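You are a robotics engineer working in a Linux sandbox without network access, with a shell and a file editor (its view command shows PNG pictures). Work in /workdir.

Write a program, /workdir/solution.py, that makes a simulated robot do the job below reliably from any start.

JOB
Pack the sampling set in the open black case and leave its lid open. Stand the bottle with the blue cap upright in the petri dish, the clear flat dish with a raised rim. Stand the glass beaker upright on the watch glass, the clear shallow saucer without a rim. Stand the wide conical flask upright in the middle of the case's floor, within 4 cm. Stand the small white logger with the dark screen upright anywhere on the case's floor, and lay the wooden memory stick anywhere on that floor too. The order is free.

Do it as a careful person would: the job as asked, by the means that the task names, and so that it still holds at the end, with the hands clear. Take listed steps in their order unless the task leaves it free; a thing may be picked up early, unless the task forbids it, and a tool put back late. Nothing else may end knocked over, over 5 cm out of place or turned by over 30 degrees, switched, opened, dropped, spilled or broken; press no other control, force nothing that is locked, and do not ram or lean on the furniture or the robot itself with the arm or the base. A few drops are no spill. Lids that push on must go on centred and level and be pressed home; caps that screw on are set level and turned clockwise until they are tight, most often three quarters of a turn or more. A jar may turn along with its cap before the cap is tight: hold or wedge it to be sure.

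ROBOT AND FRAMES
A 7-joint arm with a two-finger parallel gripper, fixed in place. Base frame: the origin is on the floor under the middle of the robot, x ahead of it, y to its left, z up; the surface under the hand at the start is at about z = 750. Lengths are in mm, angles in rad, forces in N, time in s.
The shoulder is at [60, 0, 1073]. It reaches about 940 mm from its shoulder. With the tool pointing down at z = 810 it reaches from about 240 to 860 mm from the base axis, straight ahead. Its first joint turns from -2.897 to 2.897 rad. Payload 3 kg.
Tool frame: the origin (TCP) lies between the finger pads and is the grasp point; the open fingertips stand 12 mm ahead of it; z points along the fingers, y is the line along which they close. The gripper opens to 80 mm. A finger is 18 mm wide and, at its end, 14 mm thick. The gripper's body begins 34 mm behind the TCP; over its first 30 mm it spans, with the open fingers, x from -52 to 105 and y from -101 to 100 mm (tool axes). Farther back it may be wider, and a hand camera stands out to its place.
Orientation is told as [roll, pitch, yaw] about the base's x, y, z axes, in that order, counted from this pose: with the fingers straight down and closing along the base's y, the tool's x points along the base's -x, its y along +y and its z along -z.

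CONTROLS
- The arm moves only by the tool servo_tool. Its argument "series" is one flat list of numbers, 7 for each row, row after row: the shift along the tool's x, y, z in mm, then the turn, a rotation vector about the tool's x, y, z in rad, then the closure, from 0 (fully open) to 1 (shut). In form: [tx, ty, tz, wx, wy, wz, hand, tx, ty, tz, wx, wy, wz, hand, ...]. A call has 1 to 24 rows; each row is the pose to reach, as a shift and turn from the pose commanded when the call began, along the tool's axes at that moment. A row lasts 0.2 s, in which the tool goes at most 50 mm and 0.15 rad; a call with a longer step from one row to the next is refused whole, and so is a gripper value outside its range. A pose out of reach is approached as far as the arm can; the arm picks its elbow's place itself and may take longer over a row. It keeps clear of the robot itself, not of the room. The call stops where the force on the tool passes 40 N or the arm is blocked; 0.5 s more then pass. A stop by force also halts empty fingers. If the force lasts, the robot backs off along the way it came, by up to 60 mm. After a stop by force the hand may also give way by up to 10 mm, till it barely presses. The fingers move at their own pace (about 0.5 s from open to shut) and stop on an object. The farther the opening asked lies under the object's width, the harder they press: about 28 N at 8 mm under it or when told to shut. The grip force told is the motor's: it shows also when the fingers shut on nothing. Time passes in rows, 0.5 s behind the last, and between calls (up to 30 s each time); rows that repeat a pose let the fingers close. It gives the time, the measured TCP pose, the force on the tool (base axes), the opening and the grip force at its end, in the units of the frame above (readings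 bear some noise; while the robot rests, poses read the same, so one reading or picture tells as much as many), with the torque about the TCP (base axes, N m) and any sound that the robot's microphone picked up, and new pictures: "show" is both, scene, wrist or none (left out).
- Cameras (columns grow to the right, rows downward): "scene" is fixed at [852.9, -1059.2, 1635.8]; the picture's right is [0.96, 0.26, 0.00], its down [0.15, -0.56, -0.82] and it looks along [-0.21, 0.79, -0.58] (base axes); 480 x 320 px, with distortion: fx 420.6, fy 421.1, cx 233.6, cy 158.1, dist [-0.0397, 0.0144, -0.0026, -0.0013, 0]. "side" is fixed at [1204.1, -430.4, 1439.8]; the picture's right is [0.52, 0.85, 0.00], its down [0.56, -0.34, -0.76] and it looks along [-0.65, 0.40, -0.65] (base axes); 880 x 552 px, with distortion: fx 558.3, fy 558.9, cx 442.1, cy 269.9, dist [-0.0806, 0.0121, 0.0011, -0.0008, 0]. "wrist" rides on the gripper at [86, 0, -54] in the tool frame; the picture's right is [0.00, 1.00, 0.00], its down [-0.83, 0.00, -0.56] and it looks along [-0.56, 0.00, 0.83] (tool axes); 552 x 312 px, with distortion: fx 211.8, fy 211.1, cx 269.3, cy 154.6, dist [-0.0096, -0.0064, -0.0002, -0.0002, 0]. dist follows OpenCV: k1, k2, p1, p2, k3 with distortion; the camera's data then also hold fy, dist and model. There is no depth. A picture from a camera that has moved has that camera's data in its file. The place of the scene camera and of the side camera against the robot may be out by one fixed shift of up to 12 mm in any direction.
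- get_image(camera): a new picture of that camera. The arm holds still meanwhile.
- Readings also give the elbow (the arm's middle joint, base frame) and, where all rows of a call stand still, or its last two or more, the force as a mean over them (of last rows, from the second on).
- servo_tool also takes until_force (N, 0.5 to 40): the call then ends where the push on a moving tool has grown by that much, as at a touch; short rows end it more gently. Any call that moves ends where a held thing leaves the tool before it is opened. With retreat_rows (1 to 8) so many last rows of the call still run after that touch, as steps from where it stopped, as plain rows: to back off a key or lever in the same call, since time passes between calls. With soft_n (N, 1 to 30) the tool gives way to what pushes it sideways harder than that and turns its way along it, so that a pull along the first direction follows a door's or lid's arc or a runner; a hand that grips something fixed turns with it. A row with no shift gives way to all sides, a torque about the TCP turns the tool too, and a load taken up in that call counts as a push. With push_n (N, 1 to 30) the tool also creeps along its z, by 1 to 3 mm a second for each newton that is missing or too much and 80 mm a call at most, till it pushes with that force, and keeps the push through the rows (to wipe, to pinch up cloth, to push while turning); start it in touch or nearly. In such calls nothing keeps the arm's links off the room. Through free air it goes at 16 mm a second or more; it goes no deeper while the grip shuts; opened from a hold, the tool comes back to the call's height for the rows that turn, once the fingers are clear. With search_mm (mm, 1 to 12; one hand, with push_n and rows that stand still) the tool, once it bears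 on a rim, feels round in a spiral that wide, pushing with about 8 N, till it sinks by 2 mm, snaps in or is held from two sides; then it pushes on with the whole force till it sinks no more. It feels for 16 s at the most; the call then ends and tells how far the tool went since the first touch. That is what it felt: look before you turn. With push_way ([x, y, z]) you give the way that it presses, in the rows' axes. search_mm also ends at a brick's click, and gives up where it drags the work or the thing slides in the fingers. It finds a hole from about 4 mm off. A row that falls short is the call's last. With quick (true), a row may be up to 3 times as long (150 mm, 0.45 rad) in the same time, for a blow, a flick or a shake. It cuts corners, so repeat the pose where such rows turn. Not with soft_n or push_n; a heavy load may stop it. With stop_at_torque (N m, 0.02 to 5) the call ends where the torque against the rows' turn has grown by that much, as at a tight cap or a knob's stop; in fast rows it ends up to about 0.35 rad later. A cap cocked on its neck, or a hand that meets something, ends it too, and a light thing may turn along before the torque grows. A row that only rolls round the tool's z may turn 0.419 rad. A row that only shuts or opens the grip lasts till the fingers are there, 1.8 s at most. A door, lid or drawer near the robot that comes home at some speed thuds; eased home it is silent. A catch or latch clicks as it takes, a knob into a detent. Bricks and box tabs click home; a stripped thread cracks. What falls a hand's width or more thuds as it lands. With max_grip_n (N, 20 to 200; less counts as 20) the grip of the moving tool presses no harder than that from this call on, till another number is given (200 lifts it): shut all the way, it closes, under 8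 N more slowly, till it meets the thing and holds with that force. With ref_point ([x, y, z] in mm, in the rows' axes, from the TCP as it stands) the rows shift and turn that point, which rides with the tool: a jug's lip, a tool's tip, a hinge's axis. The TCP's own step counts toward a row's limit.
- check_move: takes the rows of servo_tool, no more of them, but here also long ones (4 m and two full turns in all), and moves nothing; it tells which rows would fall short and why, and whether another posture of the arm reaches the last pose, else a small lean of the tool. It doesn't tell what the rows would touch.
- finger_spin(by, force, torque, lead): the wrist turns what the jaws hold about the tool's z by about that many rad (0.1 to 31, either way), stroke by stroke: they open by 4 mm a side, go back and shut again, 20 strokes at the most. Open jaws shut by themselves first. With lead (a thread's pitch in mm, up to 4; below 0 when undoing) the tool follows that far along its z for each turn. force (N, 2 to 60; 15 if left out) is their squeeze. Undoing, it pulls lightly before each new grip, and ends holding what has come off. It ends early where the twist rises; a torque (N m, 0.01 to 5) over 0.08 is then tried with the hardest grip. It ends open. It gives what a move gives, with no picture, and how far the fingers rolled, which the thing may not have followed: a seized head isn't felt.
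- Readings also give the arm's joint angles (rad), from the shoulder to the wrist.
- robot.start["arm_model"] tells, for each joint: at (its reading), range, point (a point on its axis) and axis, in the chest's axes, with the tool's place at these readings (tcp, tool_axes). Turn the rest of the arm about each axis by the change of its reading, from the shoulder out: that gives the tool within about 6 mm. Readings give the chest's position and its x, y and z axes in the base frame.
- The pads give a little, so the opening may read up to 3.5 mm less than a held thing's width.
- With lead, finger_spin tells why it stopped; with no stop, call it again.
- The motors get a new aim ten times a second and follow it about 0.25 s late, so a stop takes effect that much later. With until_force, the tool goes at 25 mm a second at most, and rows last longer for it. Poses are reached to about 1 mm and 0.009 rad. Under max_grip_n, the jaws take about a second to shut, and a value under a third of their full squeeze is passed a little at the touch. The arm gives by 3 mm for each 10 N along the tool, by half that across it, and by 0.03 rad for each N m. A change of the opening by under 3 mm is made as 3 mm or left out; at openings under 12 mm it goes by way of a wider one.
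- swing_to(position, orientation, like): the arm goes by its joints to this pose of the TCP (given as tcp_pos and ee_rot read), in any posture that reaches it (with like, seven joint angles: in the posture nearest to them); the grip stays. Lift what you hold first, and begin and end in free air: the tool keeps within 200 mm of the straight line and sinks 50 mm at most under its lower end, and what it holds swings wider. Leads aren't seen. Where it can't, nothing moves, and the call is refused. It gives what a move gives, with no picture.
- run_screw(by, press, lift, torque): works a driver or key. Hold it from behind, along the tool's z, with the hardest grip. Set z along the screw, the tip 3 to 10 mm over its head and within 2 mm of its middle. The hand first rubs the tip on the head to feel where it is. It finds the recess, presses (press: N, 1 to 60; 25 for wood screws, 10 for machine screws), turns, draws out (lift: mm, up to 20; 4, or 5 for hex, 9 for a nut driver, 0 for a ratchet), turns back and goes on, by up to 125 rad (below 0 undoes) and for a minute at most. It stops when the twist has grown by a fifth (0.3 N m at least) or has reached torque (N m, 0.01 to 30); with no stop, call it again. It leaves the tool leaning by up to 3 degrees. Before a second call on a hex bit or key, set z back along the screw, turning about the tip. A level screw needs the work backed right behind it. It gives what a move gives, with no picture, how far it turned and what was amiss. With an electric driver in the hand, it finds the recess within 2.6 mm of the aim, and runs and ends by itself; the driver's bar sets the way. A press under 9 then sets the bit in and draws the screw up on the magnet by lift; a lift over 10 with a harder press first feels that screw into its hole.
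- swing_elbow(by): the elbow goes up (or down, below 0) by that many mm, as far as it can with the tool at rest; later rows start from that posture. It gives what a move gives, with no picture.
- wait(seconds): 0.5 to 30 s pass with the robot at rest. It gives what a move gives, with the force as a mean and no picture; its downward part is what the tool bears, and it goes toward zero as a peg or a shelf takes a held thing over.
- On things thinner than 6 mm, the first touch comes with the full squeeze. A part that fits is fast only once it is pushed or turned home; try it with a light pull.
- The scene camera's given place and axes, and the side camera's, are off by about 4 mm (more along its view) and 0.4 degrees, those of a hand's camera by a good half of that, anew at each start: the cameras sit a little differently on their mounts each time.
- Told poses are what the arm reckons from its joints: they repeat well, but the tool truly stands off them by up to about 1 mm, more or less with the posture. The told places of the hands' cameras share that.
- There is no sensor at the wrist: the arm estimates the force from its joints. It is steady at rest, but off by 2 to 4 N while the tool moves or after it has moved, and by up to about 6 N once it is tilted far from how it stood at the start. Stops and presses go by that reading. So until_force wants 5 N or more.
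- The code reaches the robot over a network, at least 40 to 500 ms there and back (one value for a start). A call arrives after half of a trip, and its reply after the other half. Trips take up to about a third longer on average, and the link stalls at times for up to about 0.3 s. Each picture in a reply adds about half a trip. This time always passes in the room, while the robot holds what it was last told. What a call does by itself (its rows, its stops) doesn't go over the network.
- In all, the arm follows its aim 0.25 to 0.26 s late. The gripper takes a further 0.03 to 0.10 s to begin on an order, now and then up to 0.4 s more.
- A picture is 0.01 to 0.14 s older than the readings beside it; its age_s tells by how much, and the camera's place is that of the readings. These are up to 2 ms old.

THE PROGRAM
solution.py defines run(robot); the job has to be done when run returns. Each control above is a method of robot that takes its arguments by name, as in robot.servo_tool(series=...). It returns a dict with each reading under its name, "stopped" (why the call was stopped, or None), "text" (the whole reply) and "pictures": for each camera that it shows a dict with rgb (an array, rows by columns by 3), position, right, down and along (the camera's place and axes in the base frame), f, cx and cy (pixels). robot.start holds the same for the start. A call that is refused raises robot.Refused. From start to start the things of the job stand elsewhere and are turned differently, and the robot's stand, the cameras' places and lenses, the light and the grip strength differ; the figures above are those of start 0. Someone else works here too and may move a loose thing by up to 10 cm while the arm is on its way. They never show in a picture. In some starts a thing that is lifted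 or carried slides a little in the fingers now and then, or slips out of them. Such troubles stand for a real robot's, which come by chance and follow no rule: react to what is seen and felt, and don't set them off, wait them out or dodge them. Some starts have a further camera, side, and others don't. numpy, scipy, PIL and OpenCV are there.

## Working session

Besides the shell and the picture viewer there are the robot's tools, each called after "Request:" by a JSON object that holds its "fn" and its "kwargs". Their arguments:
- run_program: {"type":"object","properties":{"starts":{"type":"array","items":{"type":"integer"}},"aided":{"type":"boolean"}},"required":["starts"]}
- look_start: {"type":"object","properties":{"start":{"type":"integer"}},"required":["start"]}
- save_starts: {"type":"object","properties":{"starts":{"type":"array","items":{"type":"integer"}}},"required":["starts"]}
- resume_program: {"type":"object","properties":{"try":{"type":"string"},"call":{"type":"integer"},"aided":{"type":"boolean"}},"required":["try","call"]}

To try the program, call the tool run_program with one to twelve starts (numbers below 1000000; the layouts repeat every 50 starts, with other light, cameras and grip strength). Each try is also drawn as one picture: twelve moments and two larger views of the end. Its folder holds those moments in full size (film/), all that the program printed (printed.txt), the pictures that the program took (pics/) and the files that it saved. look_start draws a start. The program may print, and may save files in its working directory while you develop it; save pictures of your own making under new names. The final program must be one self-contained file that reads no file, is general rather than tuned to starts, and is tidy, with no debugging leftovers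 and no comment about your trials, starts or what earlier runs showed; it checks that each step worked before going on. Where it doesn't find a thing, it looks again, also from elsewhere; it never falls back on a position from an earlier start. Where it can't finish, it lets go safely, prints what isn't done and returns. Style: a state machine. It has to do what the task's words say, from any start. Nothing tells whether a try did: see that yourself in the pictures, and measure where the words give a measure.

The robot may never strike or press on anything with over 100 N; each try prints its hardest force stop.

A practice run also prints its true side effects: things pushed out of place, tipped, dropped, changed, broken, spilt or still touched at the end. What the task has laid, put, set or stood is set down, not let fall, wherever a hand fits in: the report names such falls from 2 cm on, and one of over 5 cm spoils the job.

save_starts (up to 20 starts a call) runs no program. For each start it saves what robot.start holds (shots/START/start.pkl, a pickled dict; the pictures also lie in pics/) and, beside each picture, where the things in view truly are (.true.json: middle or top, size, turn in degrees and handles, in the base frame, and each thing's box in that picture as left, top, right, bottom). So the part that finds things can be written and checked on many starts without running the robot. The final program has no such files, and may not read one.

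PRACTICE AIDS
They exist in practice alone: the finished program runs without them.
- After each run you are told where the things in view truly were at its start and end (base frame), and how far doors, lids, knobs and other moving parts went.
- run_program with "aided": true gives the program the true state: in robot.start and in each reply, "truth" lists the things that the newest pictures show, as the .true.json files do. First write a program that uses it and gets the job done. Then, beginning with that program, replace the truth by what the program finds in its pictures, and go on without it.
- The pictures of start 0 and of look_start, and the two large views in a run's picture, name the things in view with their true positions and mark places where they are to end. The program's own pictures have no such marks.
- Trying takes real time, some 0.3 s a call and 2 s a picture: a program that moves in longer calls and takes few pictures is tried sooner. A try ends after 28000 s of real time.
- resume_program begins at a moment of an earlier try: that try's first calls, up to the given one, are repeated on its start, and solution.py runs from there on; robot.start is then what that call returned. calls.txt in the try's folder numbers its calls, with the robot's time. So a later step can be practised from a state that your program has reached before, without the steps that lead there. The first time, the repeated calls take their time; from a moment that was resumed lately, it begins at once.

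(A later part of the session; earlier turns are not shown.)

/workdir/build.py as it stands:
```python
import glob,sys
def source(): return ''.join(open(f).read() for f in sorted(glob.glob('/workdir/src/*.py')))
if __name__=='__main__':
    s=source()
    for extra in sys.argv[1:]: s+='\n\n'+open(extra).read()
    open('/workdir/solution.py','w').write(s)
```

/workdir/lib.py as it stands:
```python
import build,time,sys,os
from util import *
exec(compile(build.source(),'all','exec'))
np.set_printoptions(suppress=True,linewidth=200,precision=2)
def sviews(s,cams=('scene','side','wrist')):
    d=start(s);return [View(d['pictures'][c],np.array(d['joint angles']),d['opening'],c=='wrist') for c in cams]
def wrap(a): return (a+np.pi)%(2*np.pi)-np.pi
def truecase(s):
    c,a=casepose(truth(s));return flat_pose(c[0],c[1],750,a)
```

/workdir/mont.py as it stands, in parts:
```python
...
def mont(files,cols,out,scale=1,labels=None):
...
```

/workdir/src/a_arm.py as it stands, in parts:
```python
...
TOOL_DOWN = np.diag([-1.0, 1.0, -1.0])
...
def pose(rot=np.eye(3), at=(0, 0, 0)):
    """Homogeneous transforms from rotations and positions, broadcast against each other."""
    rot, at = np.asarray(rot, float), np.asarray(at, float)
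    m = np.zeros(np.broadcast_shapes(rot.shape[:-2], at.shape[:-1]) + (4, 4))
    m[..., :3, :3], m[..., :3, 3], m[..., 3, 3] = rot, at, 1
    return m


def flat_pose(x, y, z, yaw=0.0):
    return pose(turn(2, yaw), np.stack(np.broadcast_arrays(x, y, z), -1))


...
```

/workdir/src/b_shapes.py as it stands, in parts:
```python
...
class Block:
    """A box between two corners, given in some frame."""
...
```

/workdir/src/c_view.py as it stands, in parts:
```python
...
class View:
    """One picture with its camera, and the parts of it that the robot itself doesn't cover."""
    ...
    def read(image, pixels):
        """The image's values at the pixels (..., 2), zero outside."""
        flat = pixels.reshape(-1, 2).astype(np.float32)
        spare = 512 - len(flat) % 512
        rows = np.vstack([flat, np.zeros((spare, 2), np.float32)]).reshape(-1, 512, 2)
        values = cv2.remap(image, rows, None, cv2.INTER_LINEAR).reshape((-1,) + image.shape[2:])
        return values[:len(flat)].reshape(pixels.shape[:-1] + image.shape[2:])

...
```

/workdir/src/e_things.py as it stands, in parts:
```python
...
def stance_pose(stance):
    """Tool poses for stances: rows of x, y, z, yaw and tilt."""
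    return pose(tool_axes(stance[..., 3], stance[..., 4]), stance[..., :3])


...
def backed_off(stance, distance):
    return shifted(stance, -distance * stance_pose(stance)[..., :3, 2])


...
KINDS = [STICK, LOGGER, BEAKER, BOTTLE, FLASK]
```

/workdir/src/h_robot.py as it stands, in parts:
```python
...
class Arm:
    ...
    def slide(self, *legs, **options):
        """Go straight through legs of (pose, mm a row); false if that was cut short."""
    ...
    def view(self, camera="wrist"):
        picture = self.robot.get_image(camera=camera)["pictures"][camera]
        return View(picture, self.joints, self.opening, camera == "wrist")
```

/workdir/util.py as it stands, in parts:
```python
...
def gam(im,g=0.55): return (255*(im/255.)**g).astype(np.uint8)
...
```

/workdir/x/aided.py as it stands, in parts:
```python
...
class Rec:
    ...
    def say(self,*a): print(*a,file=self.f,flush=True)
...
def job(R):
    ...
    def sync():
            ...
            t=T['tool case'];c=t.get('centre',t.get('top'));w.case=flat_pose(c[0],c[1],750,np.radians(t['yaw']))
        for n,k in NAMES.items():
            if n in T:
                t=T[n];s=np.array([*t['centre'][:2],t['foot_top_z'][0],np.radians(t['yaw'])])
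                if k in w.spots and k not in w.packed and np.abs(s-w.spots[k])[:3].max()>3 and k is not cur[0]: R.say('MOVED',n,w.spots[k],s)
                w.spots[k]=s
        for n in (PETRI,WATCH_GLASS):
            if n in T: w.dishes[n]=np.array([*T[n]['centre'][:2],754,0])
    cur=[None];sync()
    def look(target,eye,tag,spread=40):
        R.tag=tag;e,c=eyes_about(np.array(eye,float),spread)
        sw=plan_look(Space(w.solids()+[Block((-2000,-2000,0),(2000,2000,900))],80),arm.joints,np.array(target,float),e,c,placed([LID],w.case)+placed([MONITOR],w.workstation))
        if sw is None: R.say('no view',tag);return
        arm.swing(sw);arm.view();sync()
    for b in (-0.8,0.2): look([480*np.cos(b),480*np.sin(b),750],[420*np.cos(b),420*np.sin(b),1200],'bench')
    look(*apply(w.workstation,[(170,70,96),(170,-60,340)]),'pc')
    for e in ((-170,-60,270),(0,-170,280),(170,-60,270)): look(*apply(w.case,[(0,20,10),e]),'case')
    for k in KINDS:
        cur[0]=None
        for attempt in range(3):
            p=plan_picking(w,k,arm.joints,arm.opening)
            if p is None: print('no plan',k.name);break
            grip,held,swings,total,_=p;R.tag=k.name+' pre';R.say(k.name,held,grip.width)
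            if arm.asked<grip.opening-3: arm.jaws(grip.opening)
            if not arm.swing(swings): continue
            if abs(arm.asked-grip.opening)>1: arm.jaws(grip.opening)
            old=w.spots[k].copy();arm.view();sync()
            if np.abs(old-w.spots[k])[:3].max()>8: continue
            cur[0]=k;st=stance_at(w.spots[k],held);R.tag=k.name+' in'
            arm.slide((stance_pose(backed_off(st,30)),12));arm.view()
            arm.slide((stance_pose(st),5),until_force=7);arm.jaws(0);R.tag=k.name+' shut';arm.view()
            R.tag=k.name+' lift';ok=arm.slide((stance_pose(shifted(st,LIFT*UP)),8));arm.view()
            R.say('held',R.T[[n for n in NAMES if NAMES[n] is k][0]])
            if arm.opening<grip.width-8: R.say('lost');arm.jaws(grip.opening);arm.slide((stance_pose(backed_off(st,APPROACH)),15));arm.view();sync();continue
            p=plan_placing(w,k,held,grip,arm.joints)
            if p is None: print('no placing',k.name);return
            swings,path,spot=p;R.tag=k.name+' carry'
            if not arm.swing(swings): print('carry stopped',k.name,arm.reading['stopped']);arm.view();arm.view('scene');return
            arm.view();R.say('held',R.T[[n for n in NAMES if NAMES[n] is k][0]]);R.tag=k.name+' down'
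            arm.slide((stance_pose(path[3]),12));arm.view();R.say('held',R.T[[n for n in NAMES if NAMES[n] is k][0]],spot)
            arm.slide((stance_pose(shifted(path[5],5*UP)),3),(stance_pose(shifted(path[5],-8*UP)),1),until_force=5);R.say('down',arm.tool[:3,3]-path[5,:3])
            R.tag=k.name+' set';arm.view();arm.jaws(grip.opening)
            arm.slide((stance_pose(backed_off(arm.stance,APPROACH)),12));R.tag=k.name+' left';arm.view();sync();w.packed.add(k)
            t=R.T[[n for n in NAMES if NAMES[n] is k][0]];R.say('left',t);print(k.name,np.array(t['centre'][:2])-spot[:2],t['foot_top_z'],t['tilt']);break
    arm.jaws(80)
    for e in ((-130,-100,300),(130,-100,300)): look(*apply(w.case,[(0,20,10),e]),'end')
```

Request:
{"fn": "run_program", "kwargs": {"starts": [3,8,10], "aided": true}}

```text
start 3: the program ran to its end; ended at 190 s after 124 calls; force stops 0; side effects: none; picture: runs/006_start3/film.png
truly, at the start (base frame, mm): wooden memory stick middle [728.0, 195.0, 851.0], turned -56.0 degrees; tool case top [544.0, -233.0, 754.0], turned -135.0 degrees; room logger middle [912.0, 29.0, 884.0], turned 9.0 degrees; water bottle middle [344.0, -160.0, 818.0], turned -96.0 degrees; petri dish middle [656.0, -217.0, 761.0], turned -45.0 degrees; lab beaker middle [360.0, -7.0, 797.0], turned 82.0 degrees; watch glass middle [529.0, -345.0, 759.0], turned -45.0 degrees; conical flask middle [302.0, -404.0, 822.0], turned 56.0 degrees; cap middle [344.0, -160.0, 879.0], turned -96.0 degrees; tool case lid middle [642.0, -330.0, 933.0], turned to 100.0 degrees (shut 0.0, open 100.0); tool case middle [544.0, -233.0, 770.0], turned -135.0 degrees; small black box middle [686.0, -307.0, 792.0], turned -135.0 degrees;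 second alt key middle [603.0, 71.0, 771.0], slid to -0.0 (shut 0.0, open 3.0); sys key middle [620.0, 54.0, 771.0], slid to -0.0 (shut 0.0, open 3.0); menu key middle [637.0, 38.0, 771.0], slid to -0.0 (shut 0.0, open 3.0); second ctrl key middle [654.0, 21.0, 771.0], slid to -0.0 (shut 0.0, open 3.0)
truly, at the end (base frame, mm): wooden memory stick middle [567.0, -143.0, 759.0], turned -105.0 degrees; tool case top [544.0, -233.0, 754.0], turned -135.0 degrees; room logger middle [442.0, -244.0, 792.0], turned -180.0 degrees; water bottle middle [656.0, -217.0, 826.0], turned 120.0 degrees; petri dish middle [656.0, -217.0, 761.0], turned -45.0 degrees; lab beaker middle [529.0, -343.0, 811.0], turned -90.0 degrees; watch glass middle [529.0, -345.0, 759.0], turned -45.0 degrees; conical flask middle [544.0, -234.0, 826.0], turned 90.0 degrees; logger key middle [442.0, -244.0, 831.0], slid to -0.0 (shut 0.0, open 2.0); tool case lid middle [642.0, -330.0, 933.0], turned to 100.0 degrees (shut 0.0, open 100.0); cap middle [656.0, -217.0, 886.0], turned 120.0 degrees; tool case middle [544.0, -233.0, 770.0], turned -135.0 degrees; small black box middle [686.0, -307.0, 792.0], turned -135.0 degrees; black box lid middle [695.0, -315.0, 793.0], turned -135.0 degrees; vial cap middle [710.0, -421.0, 782.0], turned -45.0 degrees; vial cap middle [740.0, -390.0, 782.0], turned -45.0 degrees
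truly, parts that move: tool case lid turns from 0 (shut) to 100 (open) degrees: 100 at the start, 100 to 100 on the way, 100 at the end; second alt key slides from 0 (shut) to 3 (open) mm: -0 at the start, -0 to -0 on the way, -0 at the end; sys key slides from 0 (shut) to 3 (open) mm: -0 at the start, -0 to -0 on the way, -0 at the end; menu key slides from 0 (shut) to 3 (open) mm: -0 at the start, -0 to -0 on the way, -0 at the end; second ctrl key slides from 0 (shut) to 3 (open) mm: -0 at the start, -0 to -0 on the way, -0 at the end; alt key slides from 0 (shut) to 3 (open) mm: -0 at the start, -0 to -0 on the way, -0 at the end; space key slides from 0 (shut) to 3 (open) mm: -0 at the start, -0 to -0 on the way, -0 at the end; fn key slides from 0 (shut) to 3 (open) mm: -0 at the start, -0 to -0 on the way, -0 at the end
stick [ 0.4 -0.5] [754.0, 764.0] 0
logger [-0.2  0.3] [754.0, 830.0] 0
beaker [0. 2.] [763.0, 859.0] 0
bottle [0. 0.] [758.0, 894.0] 0
flask [ 0. -1.] [754.0, 899.0] 0

start 8: the program ran to its end; ended at 160 s after 126 calls; force stops 0; side effects: none; picture: runs/006_start8/film.png
truly, at the start (base frame, mm): wooden memory stick middle [374.0, 680.0, 851.0], turned -8.0 degrees; tool case top [600.0, 170.0, 754.0], turned -90.0 degrees; room logger middle [647.0, 623.0, 884.0], turned -17.0 degrees; water bottle middle [399.0, 56.0, 818.0], turned -84.0 degrees; petri dish middle [668.0, 260.0, 761.0], turned 0.0 degrees; lab beaker middle [318.0, 245.0, 797.0], turned -25.0 degrees; watch glass middle [668.0, 80.0, 759.0], turned 0.0 degrees; conical flask middle [354.0, -112.0, 822.0], turned -85.0 degrees; cap middle [399.0, 56.0, 879.0], turned -84.0 degrees; space key middle [355.0, 424.0, 771.0], slid to -0.0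 (shut 0.0, open 3.0); second alt key middle [426.0, 426.0, 771.0], slid to -0.0 (shut 0.0, open 3.0); letter n key middle [371.0, 444.0, 771.0], slid to -0.0 (shut 0.0, open 3.0); letter b key middle [352.0, 443.0, 771.0], slid to -0.0 (shut 0.0, open 3.0); letter m key middle [390.0, 444.0, 771.0], slid to -0.0 (shut 0.0, open 3.0); letter v key middle [333.0, 443.0, 771.0], slid to -0.0 (shut 0.0, open 3.0); alt key middle [284.0, 423.0, 771.0], slid to -0.0 (shut 0.0, open 3.0)
truly, at the end (base frame, mm): wooden memory stick middle [551.0, 249.0, 759.0], turned 105.0 degrees; tool case top [600.0, 170.0, 754.0], turned -90.0 degrees; room logger middle [552.0, 88.0, 792.0], turned 105.0 degrees; water bottle middle [668.0, 259.0, 826.0], turned 135.0 degrees; petri dish middle [668.0, 260.0, 761.0], turned 0.0 degrees; lab beaker middle [668.0, 78.0, 811.0], turned 150.0 degrees; watch glass middle [668.0, 80.0, 759.0], turned 0.0 degrees; conical flask middle [600.0, 170.0, 826.0], turned -60.0 degrees; logger key middle [552.0, 88.0, 831.0], slid to -0.0 (shut 0.0, open 2.0); tool case lid middle [738.0, 170.0, 933.0], turned to 100.0 degrees (shut 0.0, open 100.0); cap middle [668.0, 259.0, 886.0], turned 135.0 degrees; tool case middle [600.0, 170.0, 770.0], turned -90.0 degrees; 10 mm spanner middle [740.0, 224.0, 842.0], turned 92.0 degrees; small black box middle [752.0, 218.0, 792.0], turned -90.0 degrees; black box lid middle [764.0, 218.0, 793.0], turned -90.0 degrees; vial cap middle [850.0, 154.0, 782.0], turned 0.0 degrees
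truly, parts that move: space key slides from 0 (shut) to 3 (open) mm: -0 at the start, -0 to -0 on the way, -0 at the end; second alt key slides from 0 (shut) to 3 (open) mm: -0 at the start, -0 to -0 on the way, -0 at the end; letter n key slides from 0 (shut) to 3 (open) mm: -0 at the start, -0 to -0 on the way, -0 at the end; letter b key slides from 0 (shut) to 3 (open) mm: -0 at the start, -0 to -0 on the way, -0 at the end; letter m key slides from 0 (shut) to 3 (open) mm: -0 at the start, -0 to -0 on the way, -0 at the end; letter v key slides from 0 (shut) to 3 (open) mm: -0 at the start, -0 to -0 on the way, -0 at the end; alt key slides from 0 (shut) to 3 (open) mm: -0 at the start, -0 to -0 on the way, -0 at the end; tool case lid turns from 0 (shut) to 100 (open) degrees: 100 at the start, 100 to 100 on the way, 100 at the end
stick [-1. -1.] [754.0, 764.0] 0
logger [ 0. -2.] [754.0, 830.0] 0
beaker [ 0. -2.] [762.0, 859.0] 1
bottle [ 0. -1.] [758.0, 894.0] 0
flask [0. 0.] [754.0, 899.0] 0

start 10: the program ran to its end; ended at 156 s after 122 calls; force stops 0; side effects: none; picture: runs/006_start10/film.png
truly, at the start (base frame, mm): wooden memory stick middle [765.0, 200.0, 851.0], turned -123.0 degrees; tool case top [580.0, -268.0, 754.0], turned -135.0 degrees; room logger middle [815.0, 97.0, 884.0], turned -55.0 degrees; water bottle middle [419.0, -160.0, 818.0], turned 129.0 degrees; petri dish middle [691.0, -253.0, 761.0], turned -45.0 degrees; lab beaker middle [508.0, -65.0, 797.0], turned -8.0 degrees; watch glass middle [564.0, -380.0, 759.0], turned -45.0 degrees; conical flask middle [305.0, -500.0, 822.0], turned -66.0 degrees; cap middle [419.0, -160.0, 879.0], turned 129.0 degrees; tool case lid middle [677.0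, -366.0, 933.0], turned to 100.0 degrees (shut 0.0, open 100.0); tool case middle [580.0, -268.0, 770.0], turned -135.0 degrees
truly, at the end (base frame, mm): wooden memory stick middle [604.0, -178.0, 759.0], turned -120.0 degrees; tool case top [580.0, -268.0, 754.0], turned -135.0 degrees; room logger middle [490.0, -290.0, 792.0], turned -105.0 degrees; water bottle middle [692.0, -254.0, 826.0], turned 29.0 degrees; petri dish middle [691.0, -253.0, 761.0], turned -45.0 degrees; lab beaker middle [565.0, -381.0, 811.0], turned 135.0 degrees; watch glass middle [564.0, -380.0, 759.0], turned -45.0 degrees; conical flask middle [580.0, -268.0, 826.0], turned -30.0 degrees; logger key middle [490.0, -290.0, 831.0], slid to -0.0 (shut 0.0, open 2.0); tool case lid middle [677.0, -366.0, 933.0], turned to 100.0 degrees (shut 0.0, open 100.0); cap middle [692.0, -254.0, 886.0], turned 29.0 degrees; tool case middle [580.0, -268.0, 770.0], turned -135.0 degrees; 10 mm spanner middle [717.0, -330.0, 842.0], turned 47.0 degrees; small black box middle [722.0, -342.0, 792.0], turned -135.0 degrees; black box lid middle [730.0, -350.0, 793.0], turned -135.0 degrees; vial cap middle [745.0, -456.0, 782.0], turned -45.0 degrees
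truly, parts that move: tool case lid turns from 0 (shut) to 100 (open) degrees: 100 at the start, 100 to 100 on the way, 100 at the end; chromatograph plus key slides from 0 (shut) to 2 (open) mm: -0 at the start, -0 to -0 on the way, -0 at the end; fn key slides from 0 (shut) to 3 (open) mm: -0 at the start, -0 to -0 on the way, -0 at the end; ctrl key slides from 0 (shut) to 3 (open) mm: -0 at the start, -0 to -0 on the way, -0 at the end; alt key slides from 0 (shut) to 3 (open) mm: -0 at the start, -0 to -0 on the way, -0 at the end; backslash key slides from 0 (shut) to 3 (open) mm: -0 at the start, -0 to -0 on the way, -0 at the end; letter z key slides from 0 (shut) to 3 (open) mm: -0 at the start, -0 to -0 on the way, -0 at the end; shift key slides from 0 (shut) to 3 (open) mm: -0 at the start, -0 to -0 on the way, -0 at the end
stick [ 1.4 -0.5] [754.0, 764.0] 0
logger [0.5 0.6] [754.0, 830.0] 0
beaker [ 1. -1.] [763.0, 859.0] 1
bottle [ 1. -1.] [758.0, 894.0] 0
flask [0. 0.] [754.0, 899.0] 0
```

View /workdir/runs/006_start8/film.png

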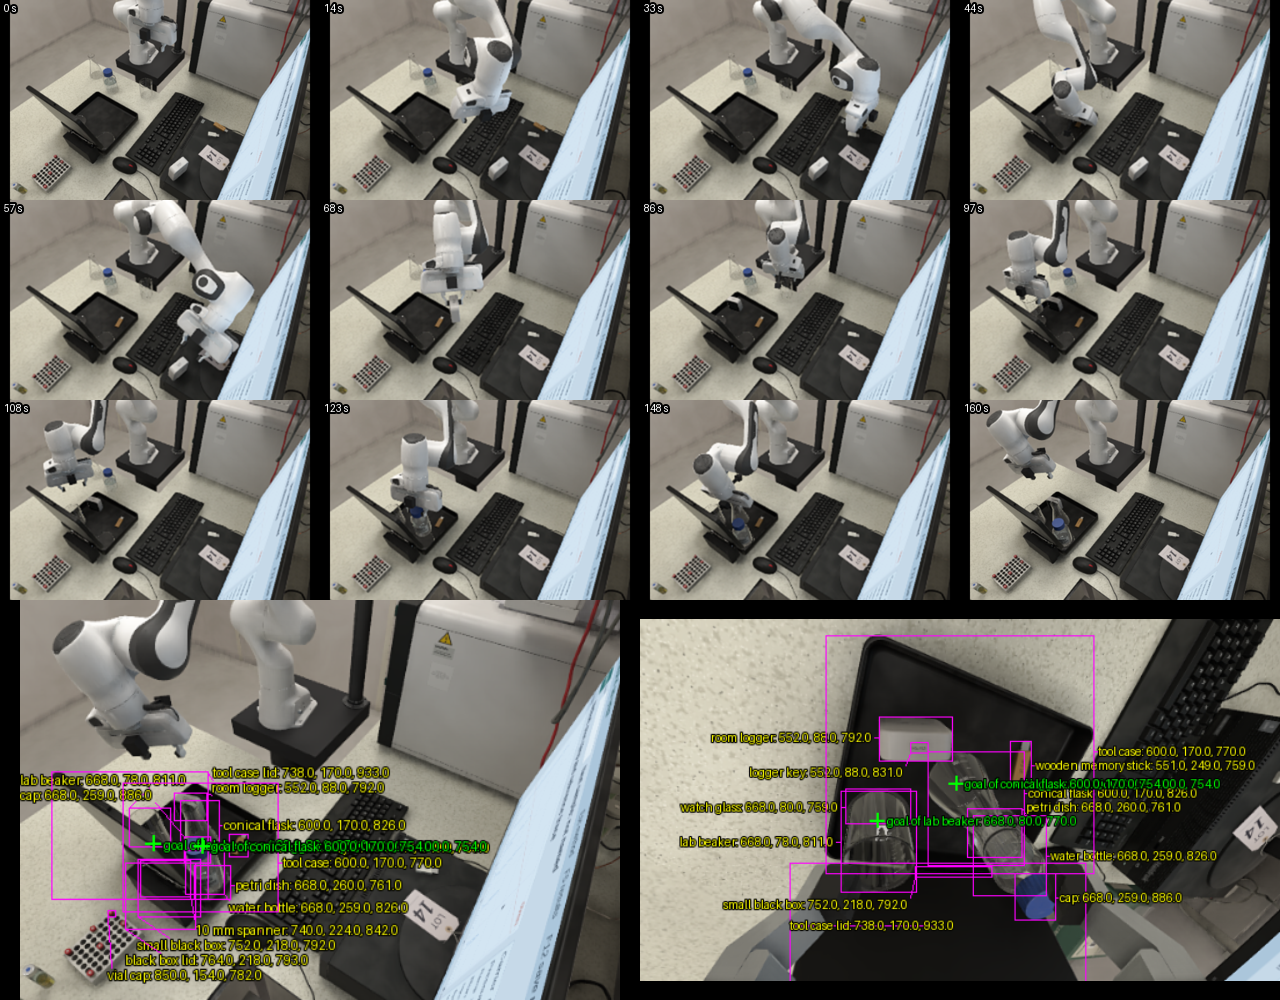

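```bash
cd /workdir && grep -v "get_image\|swing_to" runs/006_start8/log.txt | cut -c1-230 | sed -n 14,62p; grep -h -E "MOVED|REFUSED|lost|no view" runs/006*/log.txt; ls -la runs/006_start8/log.pkl; df -h /workdir | tail -1
```

```text
34 stick set servo_tool 46.0 [564.9, 253.6, 834.3] [-1.5, 1.0, 0.4] 40.1 0.1  
left {'name': 'wooden memory stick', 'centre': [551.0, 249.0, 759.0], 'size': [21.0, 64.0, 10.0], 'yaw': 105.0, 'tilt': 0, 'foot_top_z': [754.0, 764.0]}
logger [-16.1  -0.   58.    0.   -0.7] 28
36 logger pre servo_tool 48.6 [564.8, 253.6, 834.0] [-0.5, 1.1, -0.5] 60.2 0.0  ['mean force: [-0.89, 1.19, -0.04]']
41 logger in servo_tool 58.2 [611.8, 633.5, 926.7] [1.8, 0.9, 0.1] 60.2 0.1  
43 logger in servo_tool 60.3 [632.1, 627.3, 904.3] [1.3, -0.5, 3.1] 60.2 0.0  
44 logger in servo_tool 61.8 [631.6, 627.3, 903.3] [2.5, 0.4, -0.9] 27.9 29.2  ['mean force: [2.43, 0.34, -0.48]']
46 logger lift servo_tool 63.3 [631.8, 627.4, 929.2] [2.0, 0.6, -1.8] 27.9 28.7  
held {'name': 'room logger', 'centre': [647.0, 622.0, 909.0], 'size': [68.0, 28.0, 76.0], 'yaw': -17.0, 'tilt': 0, 'foot_top_z': [871.0, 948.0]}
held {'name': 'room logger', 'centre': [552.0, 88.0, 864.0], 'size': [68.0, 28.0, 76.0], 'yaw': 105.0, 'tilt': 0, 'foot_top_z': [826.0, 902.0]}
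54 logger down servo_tool 75.6 [555.9, 74.3, 830.0] [-0.9, 1.6, 0.0] 27.9 29.4  
held {'name': 'room logger', 'centre': [551.0, 88.0, 811.0], 'size': [68.0, 28.0, 76.0], 'yaw': 105.0, 'tilt': 0, 'foot_top_z': [773.0, 849.0]} [552.   90.  754.    1.8]
56 logger down servo_tool 79.1 [556.6, 74.6, 811.6] [0.3, 0.0, 1.0] 27.9 29.0 stopped in row 14: the force on the tool changed by as much as was asked; the commanded pose now lies on the row's line, as far along as the tool got ["
down [ 0.4  0.2 -0.4]
58 logger set servo_tool 80.2 [556.6, 74.6, 811.6] [0.5, -0.2, 0.6] 59.8 0.0  ['mean force: [0.49, -0.01, 0.61]']
59 logger set servo_tool 82.0 [567.4, 31.7, 860.2] [2.2, -0.6, 0.8] 59.8 0.1  
left {'name': 'room logger', 'centre': [552.0, 88.0, 792.0], 'size': [68.0, 28.0, 76.0], 'yaw': 105.0, 'tilt': 0, 'foot_top_z': [754.0, 830.0]}
beaker [-0.  -0.  81.6  3.9 -0.3] 69
61 beaker pre servo_tool 83.9 [567.2, 32.1, 860.1] [-0.7, 1.2, -0.8] 79.9 0.0  ['mean force: [0.34, 0.7, -0.23]']
64 beaker in servo_tool 87.0 [324.8, 247.7, 860.4] [0.5, 1.1, 1.2] 79.9 0.0  
66 beaker in servo_tool 88.9 [318.1, 245.0, 832.2] [-0.3, 3.0, -0.7] 79.9 0.0  
67 beaker in servo_tool 89.9 [318.0, 244.9, 831.9] [-0.4, 3.1, -0.9] 68.0 29.2  ['mean force: [-0.36, 3.05, -0.74]']
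69 beaker lift servo_tool 91.4 [317.7, 244.9, 856.4] [2.2, 1.7, -0.2] 68.0 29.0  
held {'name': 'lab beaker', 'centre': [318.0, 245.0, 822.0], 'size': [75.0, 71.0, 95.0], 'yaw': -25.0, 'tilt': 0, 'foot_top_z': [775.0, 870.0]}
held {'name': 'lab beaker', 'centre': [653.0, 77.0, 882.0], 'size': [75.0, 71.0, 95.0], 'yaw': 150.0, 'tilt': 0, 'foot_top_z': [835.0, 930.0]}
74 beaker down servo_tool 98.5 [668.3, 80.1, 862.5] [1.3, 0.1, 0.3] 68.3 29.1  
held {'name': 'lab beaker', 'centre': [668.0, 78.0, 828.0], 'size': [75.0, 71.0, 95.0], 'yaw': 150.0, 'tilt': 0, 'foot_top_z': [781.0, 876.0]} [668.   80.  763.   -3.7]
76 beaker down servo_tool 101.8 [668.2, 80.0, 844.8] [0.4, 1.5, 1.7] 68.0 29.2 stopped in row 13: the force on the tool changed by as much as was asked; the commanded pose now lies on the row's line, as far along as the tool got [
down [0.2 0.  0.2]
78 beaker set servo_tool 102.9 [668.2, 80.0, 844.7] [0.8, 1.3, 1.0] 79.9 0.1  ['mean force: [0.72, 1.34, 1.02]']
79 beaker set servo_tool 104.7 [651.1, 75.4, 907.5] [2.5, 1.9, -0.6] 79.9 0.0  
left {'name': 'lab beaker', 'centre': [668.0, 78.0, 811.0], 'size': [75.0, 71.0, 95.0], 'yaw': 150.0, 'tilt': 1, 'foot_top_z': [762.0, 859.0]}
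bottle [ -0.   -0.  130.    4.2  -0.3] 47
83 bottle pre servo_tool 111.4 [419.4, 46.5, 940.8] [-1.1, 1.2, 0.9] 76.2 0.0  ['mean force: [-0.96, 1.07, 0.84]']
85 bottle in servo_tool 112.7 [408.5, 51.7, 907.7] [0.6, -0.2, -0.1] 76.2 0.1  
87 bottle in servo_tool 114.6 [399.0, 55.8, 880.2] [0.8, 1.0, 0.8] 76.2 0.1  
88 bottle in servo_tool 116.1 [398.9, 56.0, 880.1] [-1.4, -0.2, 0.1] 46.6 29.1  ['mean force: [-0.45, 0.47, 0.73]']
90 bottle lift servo_tool 117.6 [398.6, 56.0, 904.5] [-0.3, -0.1, -4.3] 46.6 28.9  
held {'name': 'water bottle', 'centre': [398.0, 55.0, 843.0], 'size': [70.0, 70.0, 136.0], 'yaw': -84.0, 'tilt': 0, 'foot_top_z': [774.0, 911.0]}
held {'name': 'water bottle', 'centre': [655.0, 259.0, 896.0], 'size': [70.0, 70.0, 136.0], 'yaw': 135.0, 'tilt': 0, 'foot_top_z': [827.0, 964.0]}
95 bottle down servo_tool 125.2 [667.7, 259.9, 903.9] [2.9, 0.0, -3.8] 46.6 28.9  
held {'name': 'water bottle', 'centre': [668.0, 259.0, 842.0], 'size': [70.0, 70.0, 136.0], 'yaw': 135.0, 'tilt': 0, 'foot_top_z': [773.0, 910.0]} [668.  260.  756.   -3.9]
97 bottle down servo_tool 128.2 [667.9, 259.6, 888.0] [0.9, 0.3, -2.5] 46.6 28.5 stopped in row 12: the force on the tool changed by as much as was asked; the commanded pose now lies on the row's line, as far along as the tool got
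down [-0.1 -0.4  2. ]
99 bottle set servo_tool 129.3 [668.0, 259.7, 888.2] [0.3, 0.0, 0.0] 75.5 0.2  ['mean force: [0.48, 0.12, -0.78]']
100 bottle set servo_tool 131.1 [645.7, 254.0, 948.6] [0.6, 1.0, -0.1] 75.5 0.1  
left {'name': 'water bottle', 'centre': [668.0, 259.0, 826.0], 'size': [70.0, 70.0, 136.0], 'yaw': 135.0, 'tilt': 0, 'foot_top_z': [758.0, 894.0]}
flask [  0.    0.  126.    1.3   0.3] 33
103 flask pre servo_tool 135.7 [370.5, -115.4, 938.9] [-1.3, 0.5, 0.2] 69.7 0.1  ['mean force: [-1.28, 0.47, 0.14]']
-rw-r--r-- 1 agent agent 27672650 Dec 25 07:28 runs/006_start8/log.pkl
/dev/vda        252G  1.9G   80G   3% /
```

```bash
cd /workdir && cat >> lib.py <<'EOF'
def shots(run):
    "pictures of a recorded run: dicts with view, tag, truth, tool, opening, n"
    log=pickle.load(open(f'/workdir/runs/{run}/log.pkl','rb'));out=[];last=None
    for n,(name,args,r,tag) in enumerate(log):
        if 'time' in r: last=r
        for c,p in (r.get('pictures') or {}).items():
            v=View(p,np.array(last['joint angles']),last['opening'],c=='wrist')
            out.append(dict(view=v,cam=c,tag=tag or 'start',truth={t['name']:t for t in r.get('truth',[])},n=n,opening=last['opening'],joints=np.array(last['joint angles']),
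              tool=pose(Rotation.from_euler("xyz", last["ee_rot"]).as_matrix() @ TOOL_DOWN, last["tcp_pos"])))
    return out
def bgr(v,g=.7): return np.ascontiguousarray(gam(v.rgb[...,::-1].astype(np.uint8),g))
EOF
cat > t6.py <<'EOF'
from lib import *
S=[x for x in shots(sys.argv[1]) if x['cam']=='wrist']
print(len(S),[x['tag'] for x in S])
for x in S:
    for n,t in x['truth'].items():
        if 'box' in n: b=t
print(b)
mont([bgr(x['view']) for x in S[1:13]],3,'v/a.png',labels=[x['tag'] for x in S[1:13]])
mont([bgr(x['view']) for x in S[23:47:1] ],4,'v/b.png',labels=[x['tag'] for x in S[23:47]],scale=.85)
EOF
python t6.py 006_start3
```

```text
49 ['start', 'bench', 'bench', 'pc', 'case', 'case', 'case', 'stick pre', 'stick in', 'stick shut', 'stick lift', 'stick carry', 'stick down', 'stick set', 'stick left', 'logger pre', 'logger in', 'logger shut', 'logger lift', 'logger carry', 'logger down', 'logger set', 'logger left', 'beaker pre', 'beaker in', 'beaker shut', 'beaker lift', 'beaker carry', 'beaker down', 'beaker set', 'beaker left', 'bottle pre', 'bottle in', 'bottle shut', 'bottle lift', 'bottle carry', 'bottle down', 'bottle set', 'bottle left', 'flask pre', 'flask in', 'flask shut', 'flask lift', 'flask carry', 'flask down', 'flask set', 'flask left', 'end', 'end']
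{'name': 'black box lid', 'centre': [695.0, -315.0, 793.0], 'size': [152.0, 87.0, 28.0], 'yaw': -135.0, 'tilt': 90, 'foot_top_z': [750.0, 837.0]}
```

View /workdir/v/a.png

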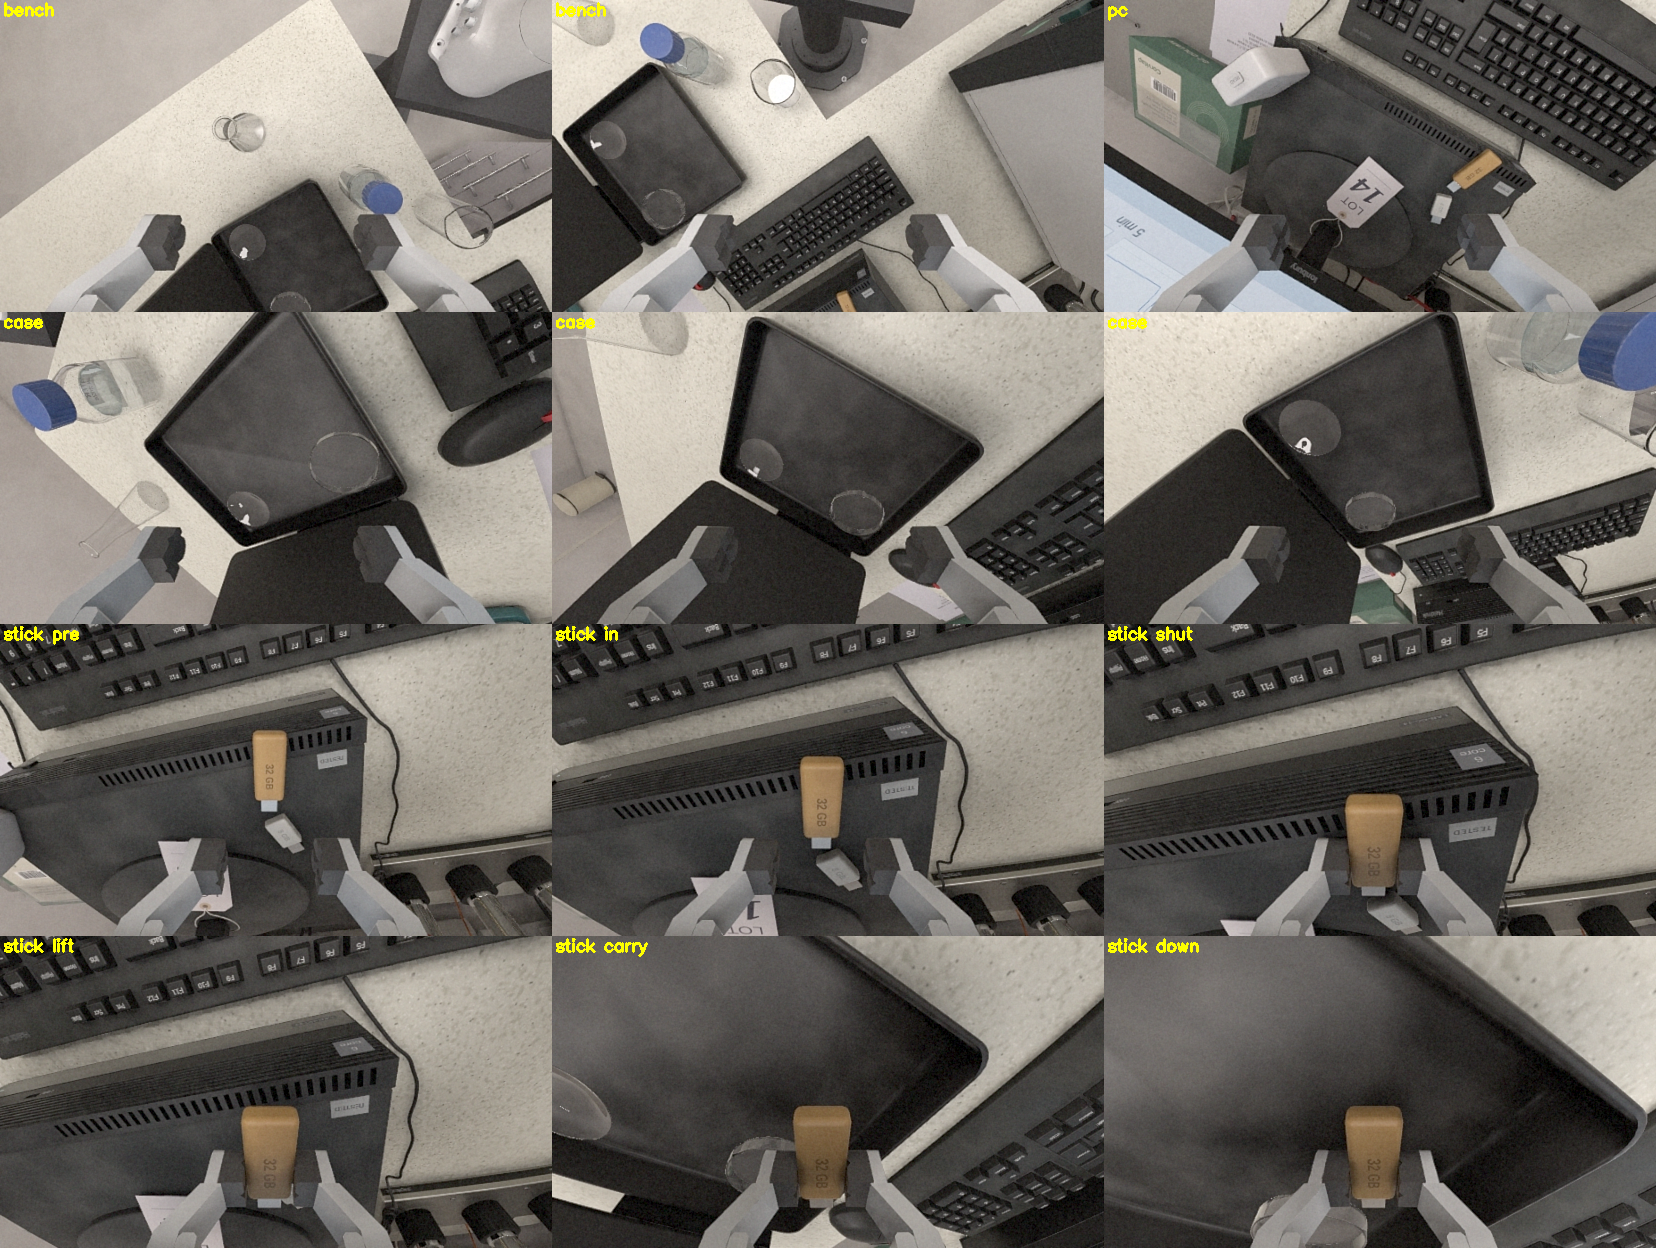

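View /workdir/v/b.png

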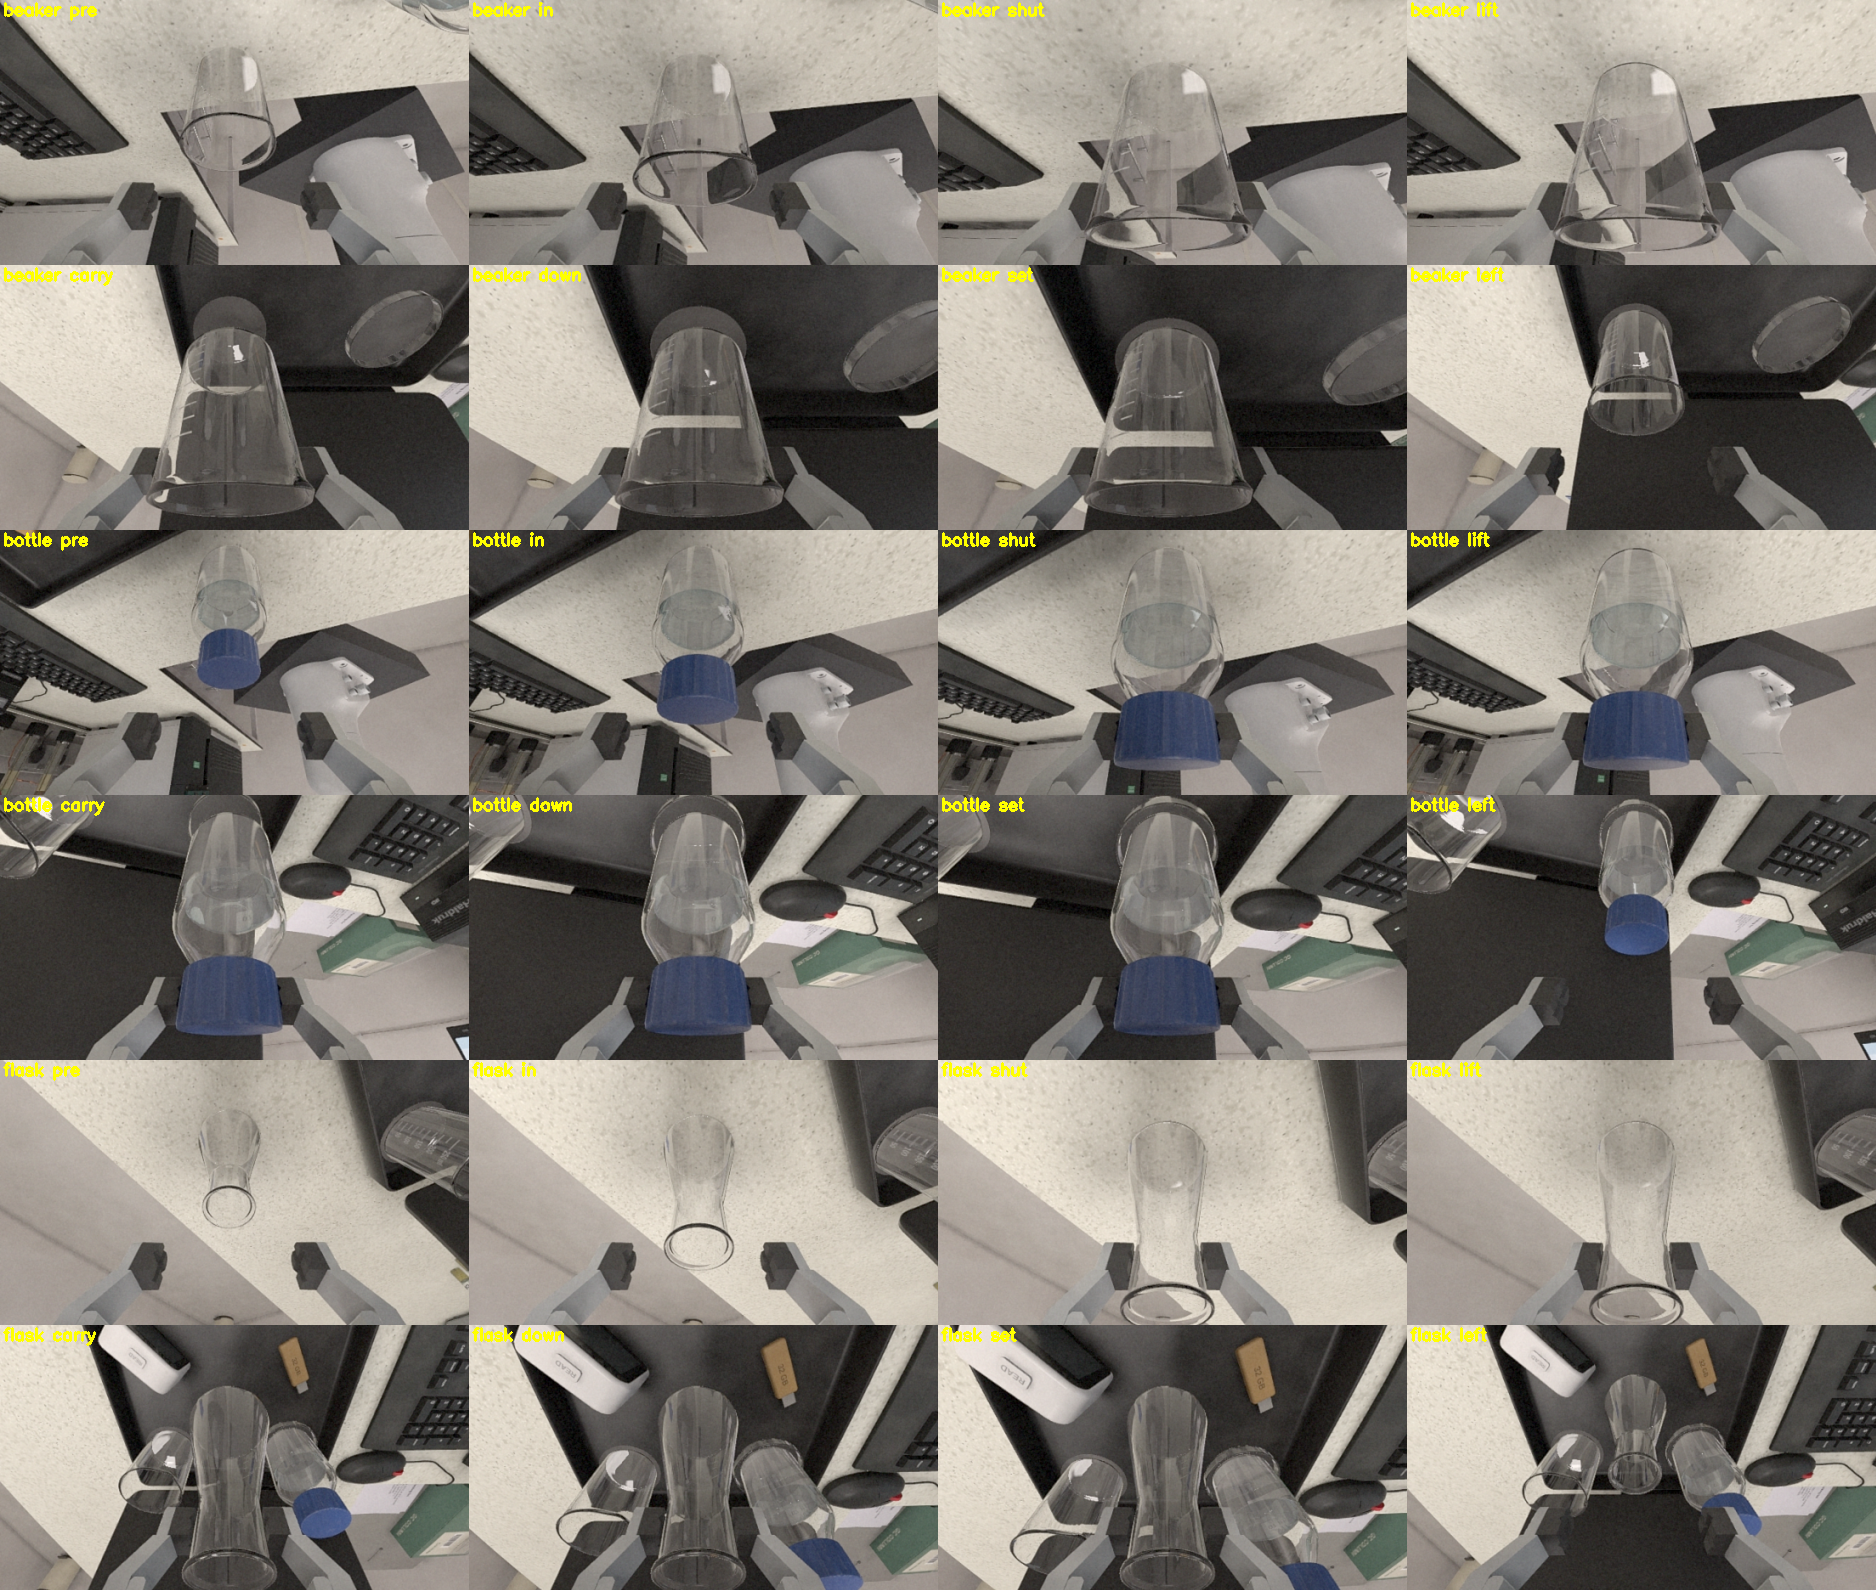

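```bash
cd /workdir
cat > t6.py <<'EOF'
from lib import *
N={}
for r in ('006_start3','006_start8','006_start10'):
  for x in shots(r):
    for n,t in x['truth'].items():
        if ' key' not in n or 'logger' in n: N[n]=t
for n,t in N.items(): print(n,t.get('size'),t.get('foot_top_z'),t.get('tilt'))
EOF
python t6.py
python - <<'EOF'
s=open('/workdir/x/aided.py').read()
s=s.replace("    cur=[None];sync()","""        for n in T:
            t=T[n]
            if ('black box' in n or 'spanner' in n or ('stick' in n and 'wooden' not in n) or 'dongle' in n) and 'size' in t and 'foot_top_z' in t:
                hx,hy=t['size'][0]/2,t['size'][1]/2
                if 'box' in n and 75<t['tilt']<105: hy=t['size'][2]/2+3
                w.clutter[n]=[Block((-hx,-hy,t['foot_top_z'][0]),(hx,hy,t['foot_top_z'][1]),flat_pose(*t['centre'][:2],0,np.radians(t['yaw'])))]
    cur=[None];sync()""")
s=s.replace("            arm.slide((stance_pose(backed_off(st,30)),12));arm.view()\n","            arm.slide((stance_pose(backed_off(st,30)),12))\n")
s=s.replace("R.tag=k.name+' shut';arm.view()","R.tag=k.name+' shut'").replace("R.tag=k.name+' set';arm.view();","R.tag=k.name+' set';")
s=s.replace("print(k.name,np.array(t['centre'][:2])-spot[:2],t['foot_top_z'],t['tilt']);break","R.say('RESULT',k.name,np.array(t['centre'][:2])-spot[:2],t['foot_top_z'],t['tilt']);break")
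s=s.replace("    for k in KINDS:\n        cur[0]=None","    R.tag='fixed';arm.view('scene')\n    for k in KINDS:\n        cur[0]=None")
open('/workdir/x/aided.py','w').write(s)
EOF
python build.py x/aided.py
```

```text
wooden memory stick [21.0, 64.0, 10.0] [754.0, 764.0] 0
tool case [290.0, 250.0, 40.0] [750.0, 790.0] 0
room logger [68.0, 28.0, 76.0] [754.0, 830.0] 0
water bottle [70.0, 70.0, 136.0] [758.0, 894.0] 0
petri dish [88.0, 88.0, 14.0] [754.0, 768.0] 0
lab beaker [75.0, 71.0, 95.0] [763.0, 859.0] 1
watch glass [80.0, 80.0, 11.0] [754.0, 765.0] 0
conical flask [84.0, 84.0, 145.0] [754.0, 899.0] 0
cap [47.0, 47.0, 26.0] [873.0, 899.0] 0
tool case lid None None None
small black box [145.0, 80.0, 46.0] [752.0, 833.0] 90
logger key None None None
lot tag [60.0, 105.0, 0.0] [850.0, 863.0] 7
white memory stick [19.0, 45.0, 8.0] [846.0, 854.0] 0
monitor screen None None None
monitor [250.0, 200.0, 200.0] [846.0, 1046.0] 0
black box lid [152.0, 87.0, 28.0] [750.0, 837.0] 90
vial cap [12.0, 12.0, 7.0] [779.0, 786.0] 0
mouse [62.0, 111.0, 33.0] [750.0, 783.0] 0
mouse left button None None None
10 mm spanner [141.0, 23.0, 7.0] [828.0, 856.0] 71
desktop computer [340.0, 298.0, 96.0] [750.0, 846.0] 0
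sample vial [12.0, 12.0, 31.0] [753.0, 784.0] 0
red network cord None None None
tag string None None None
```

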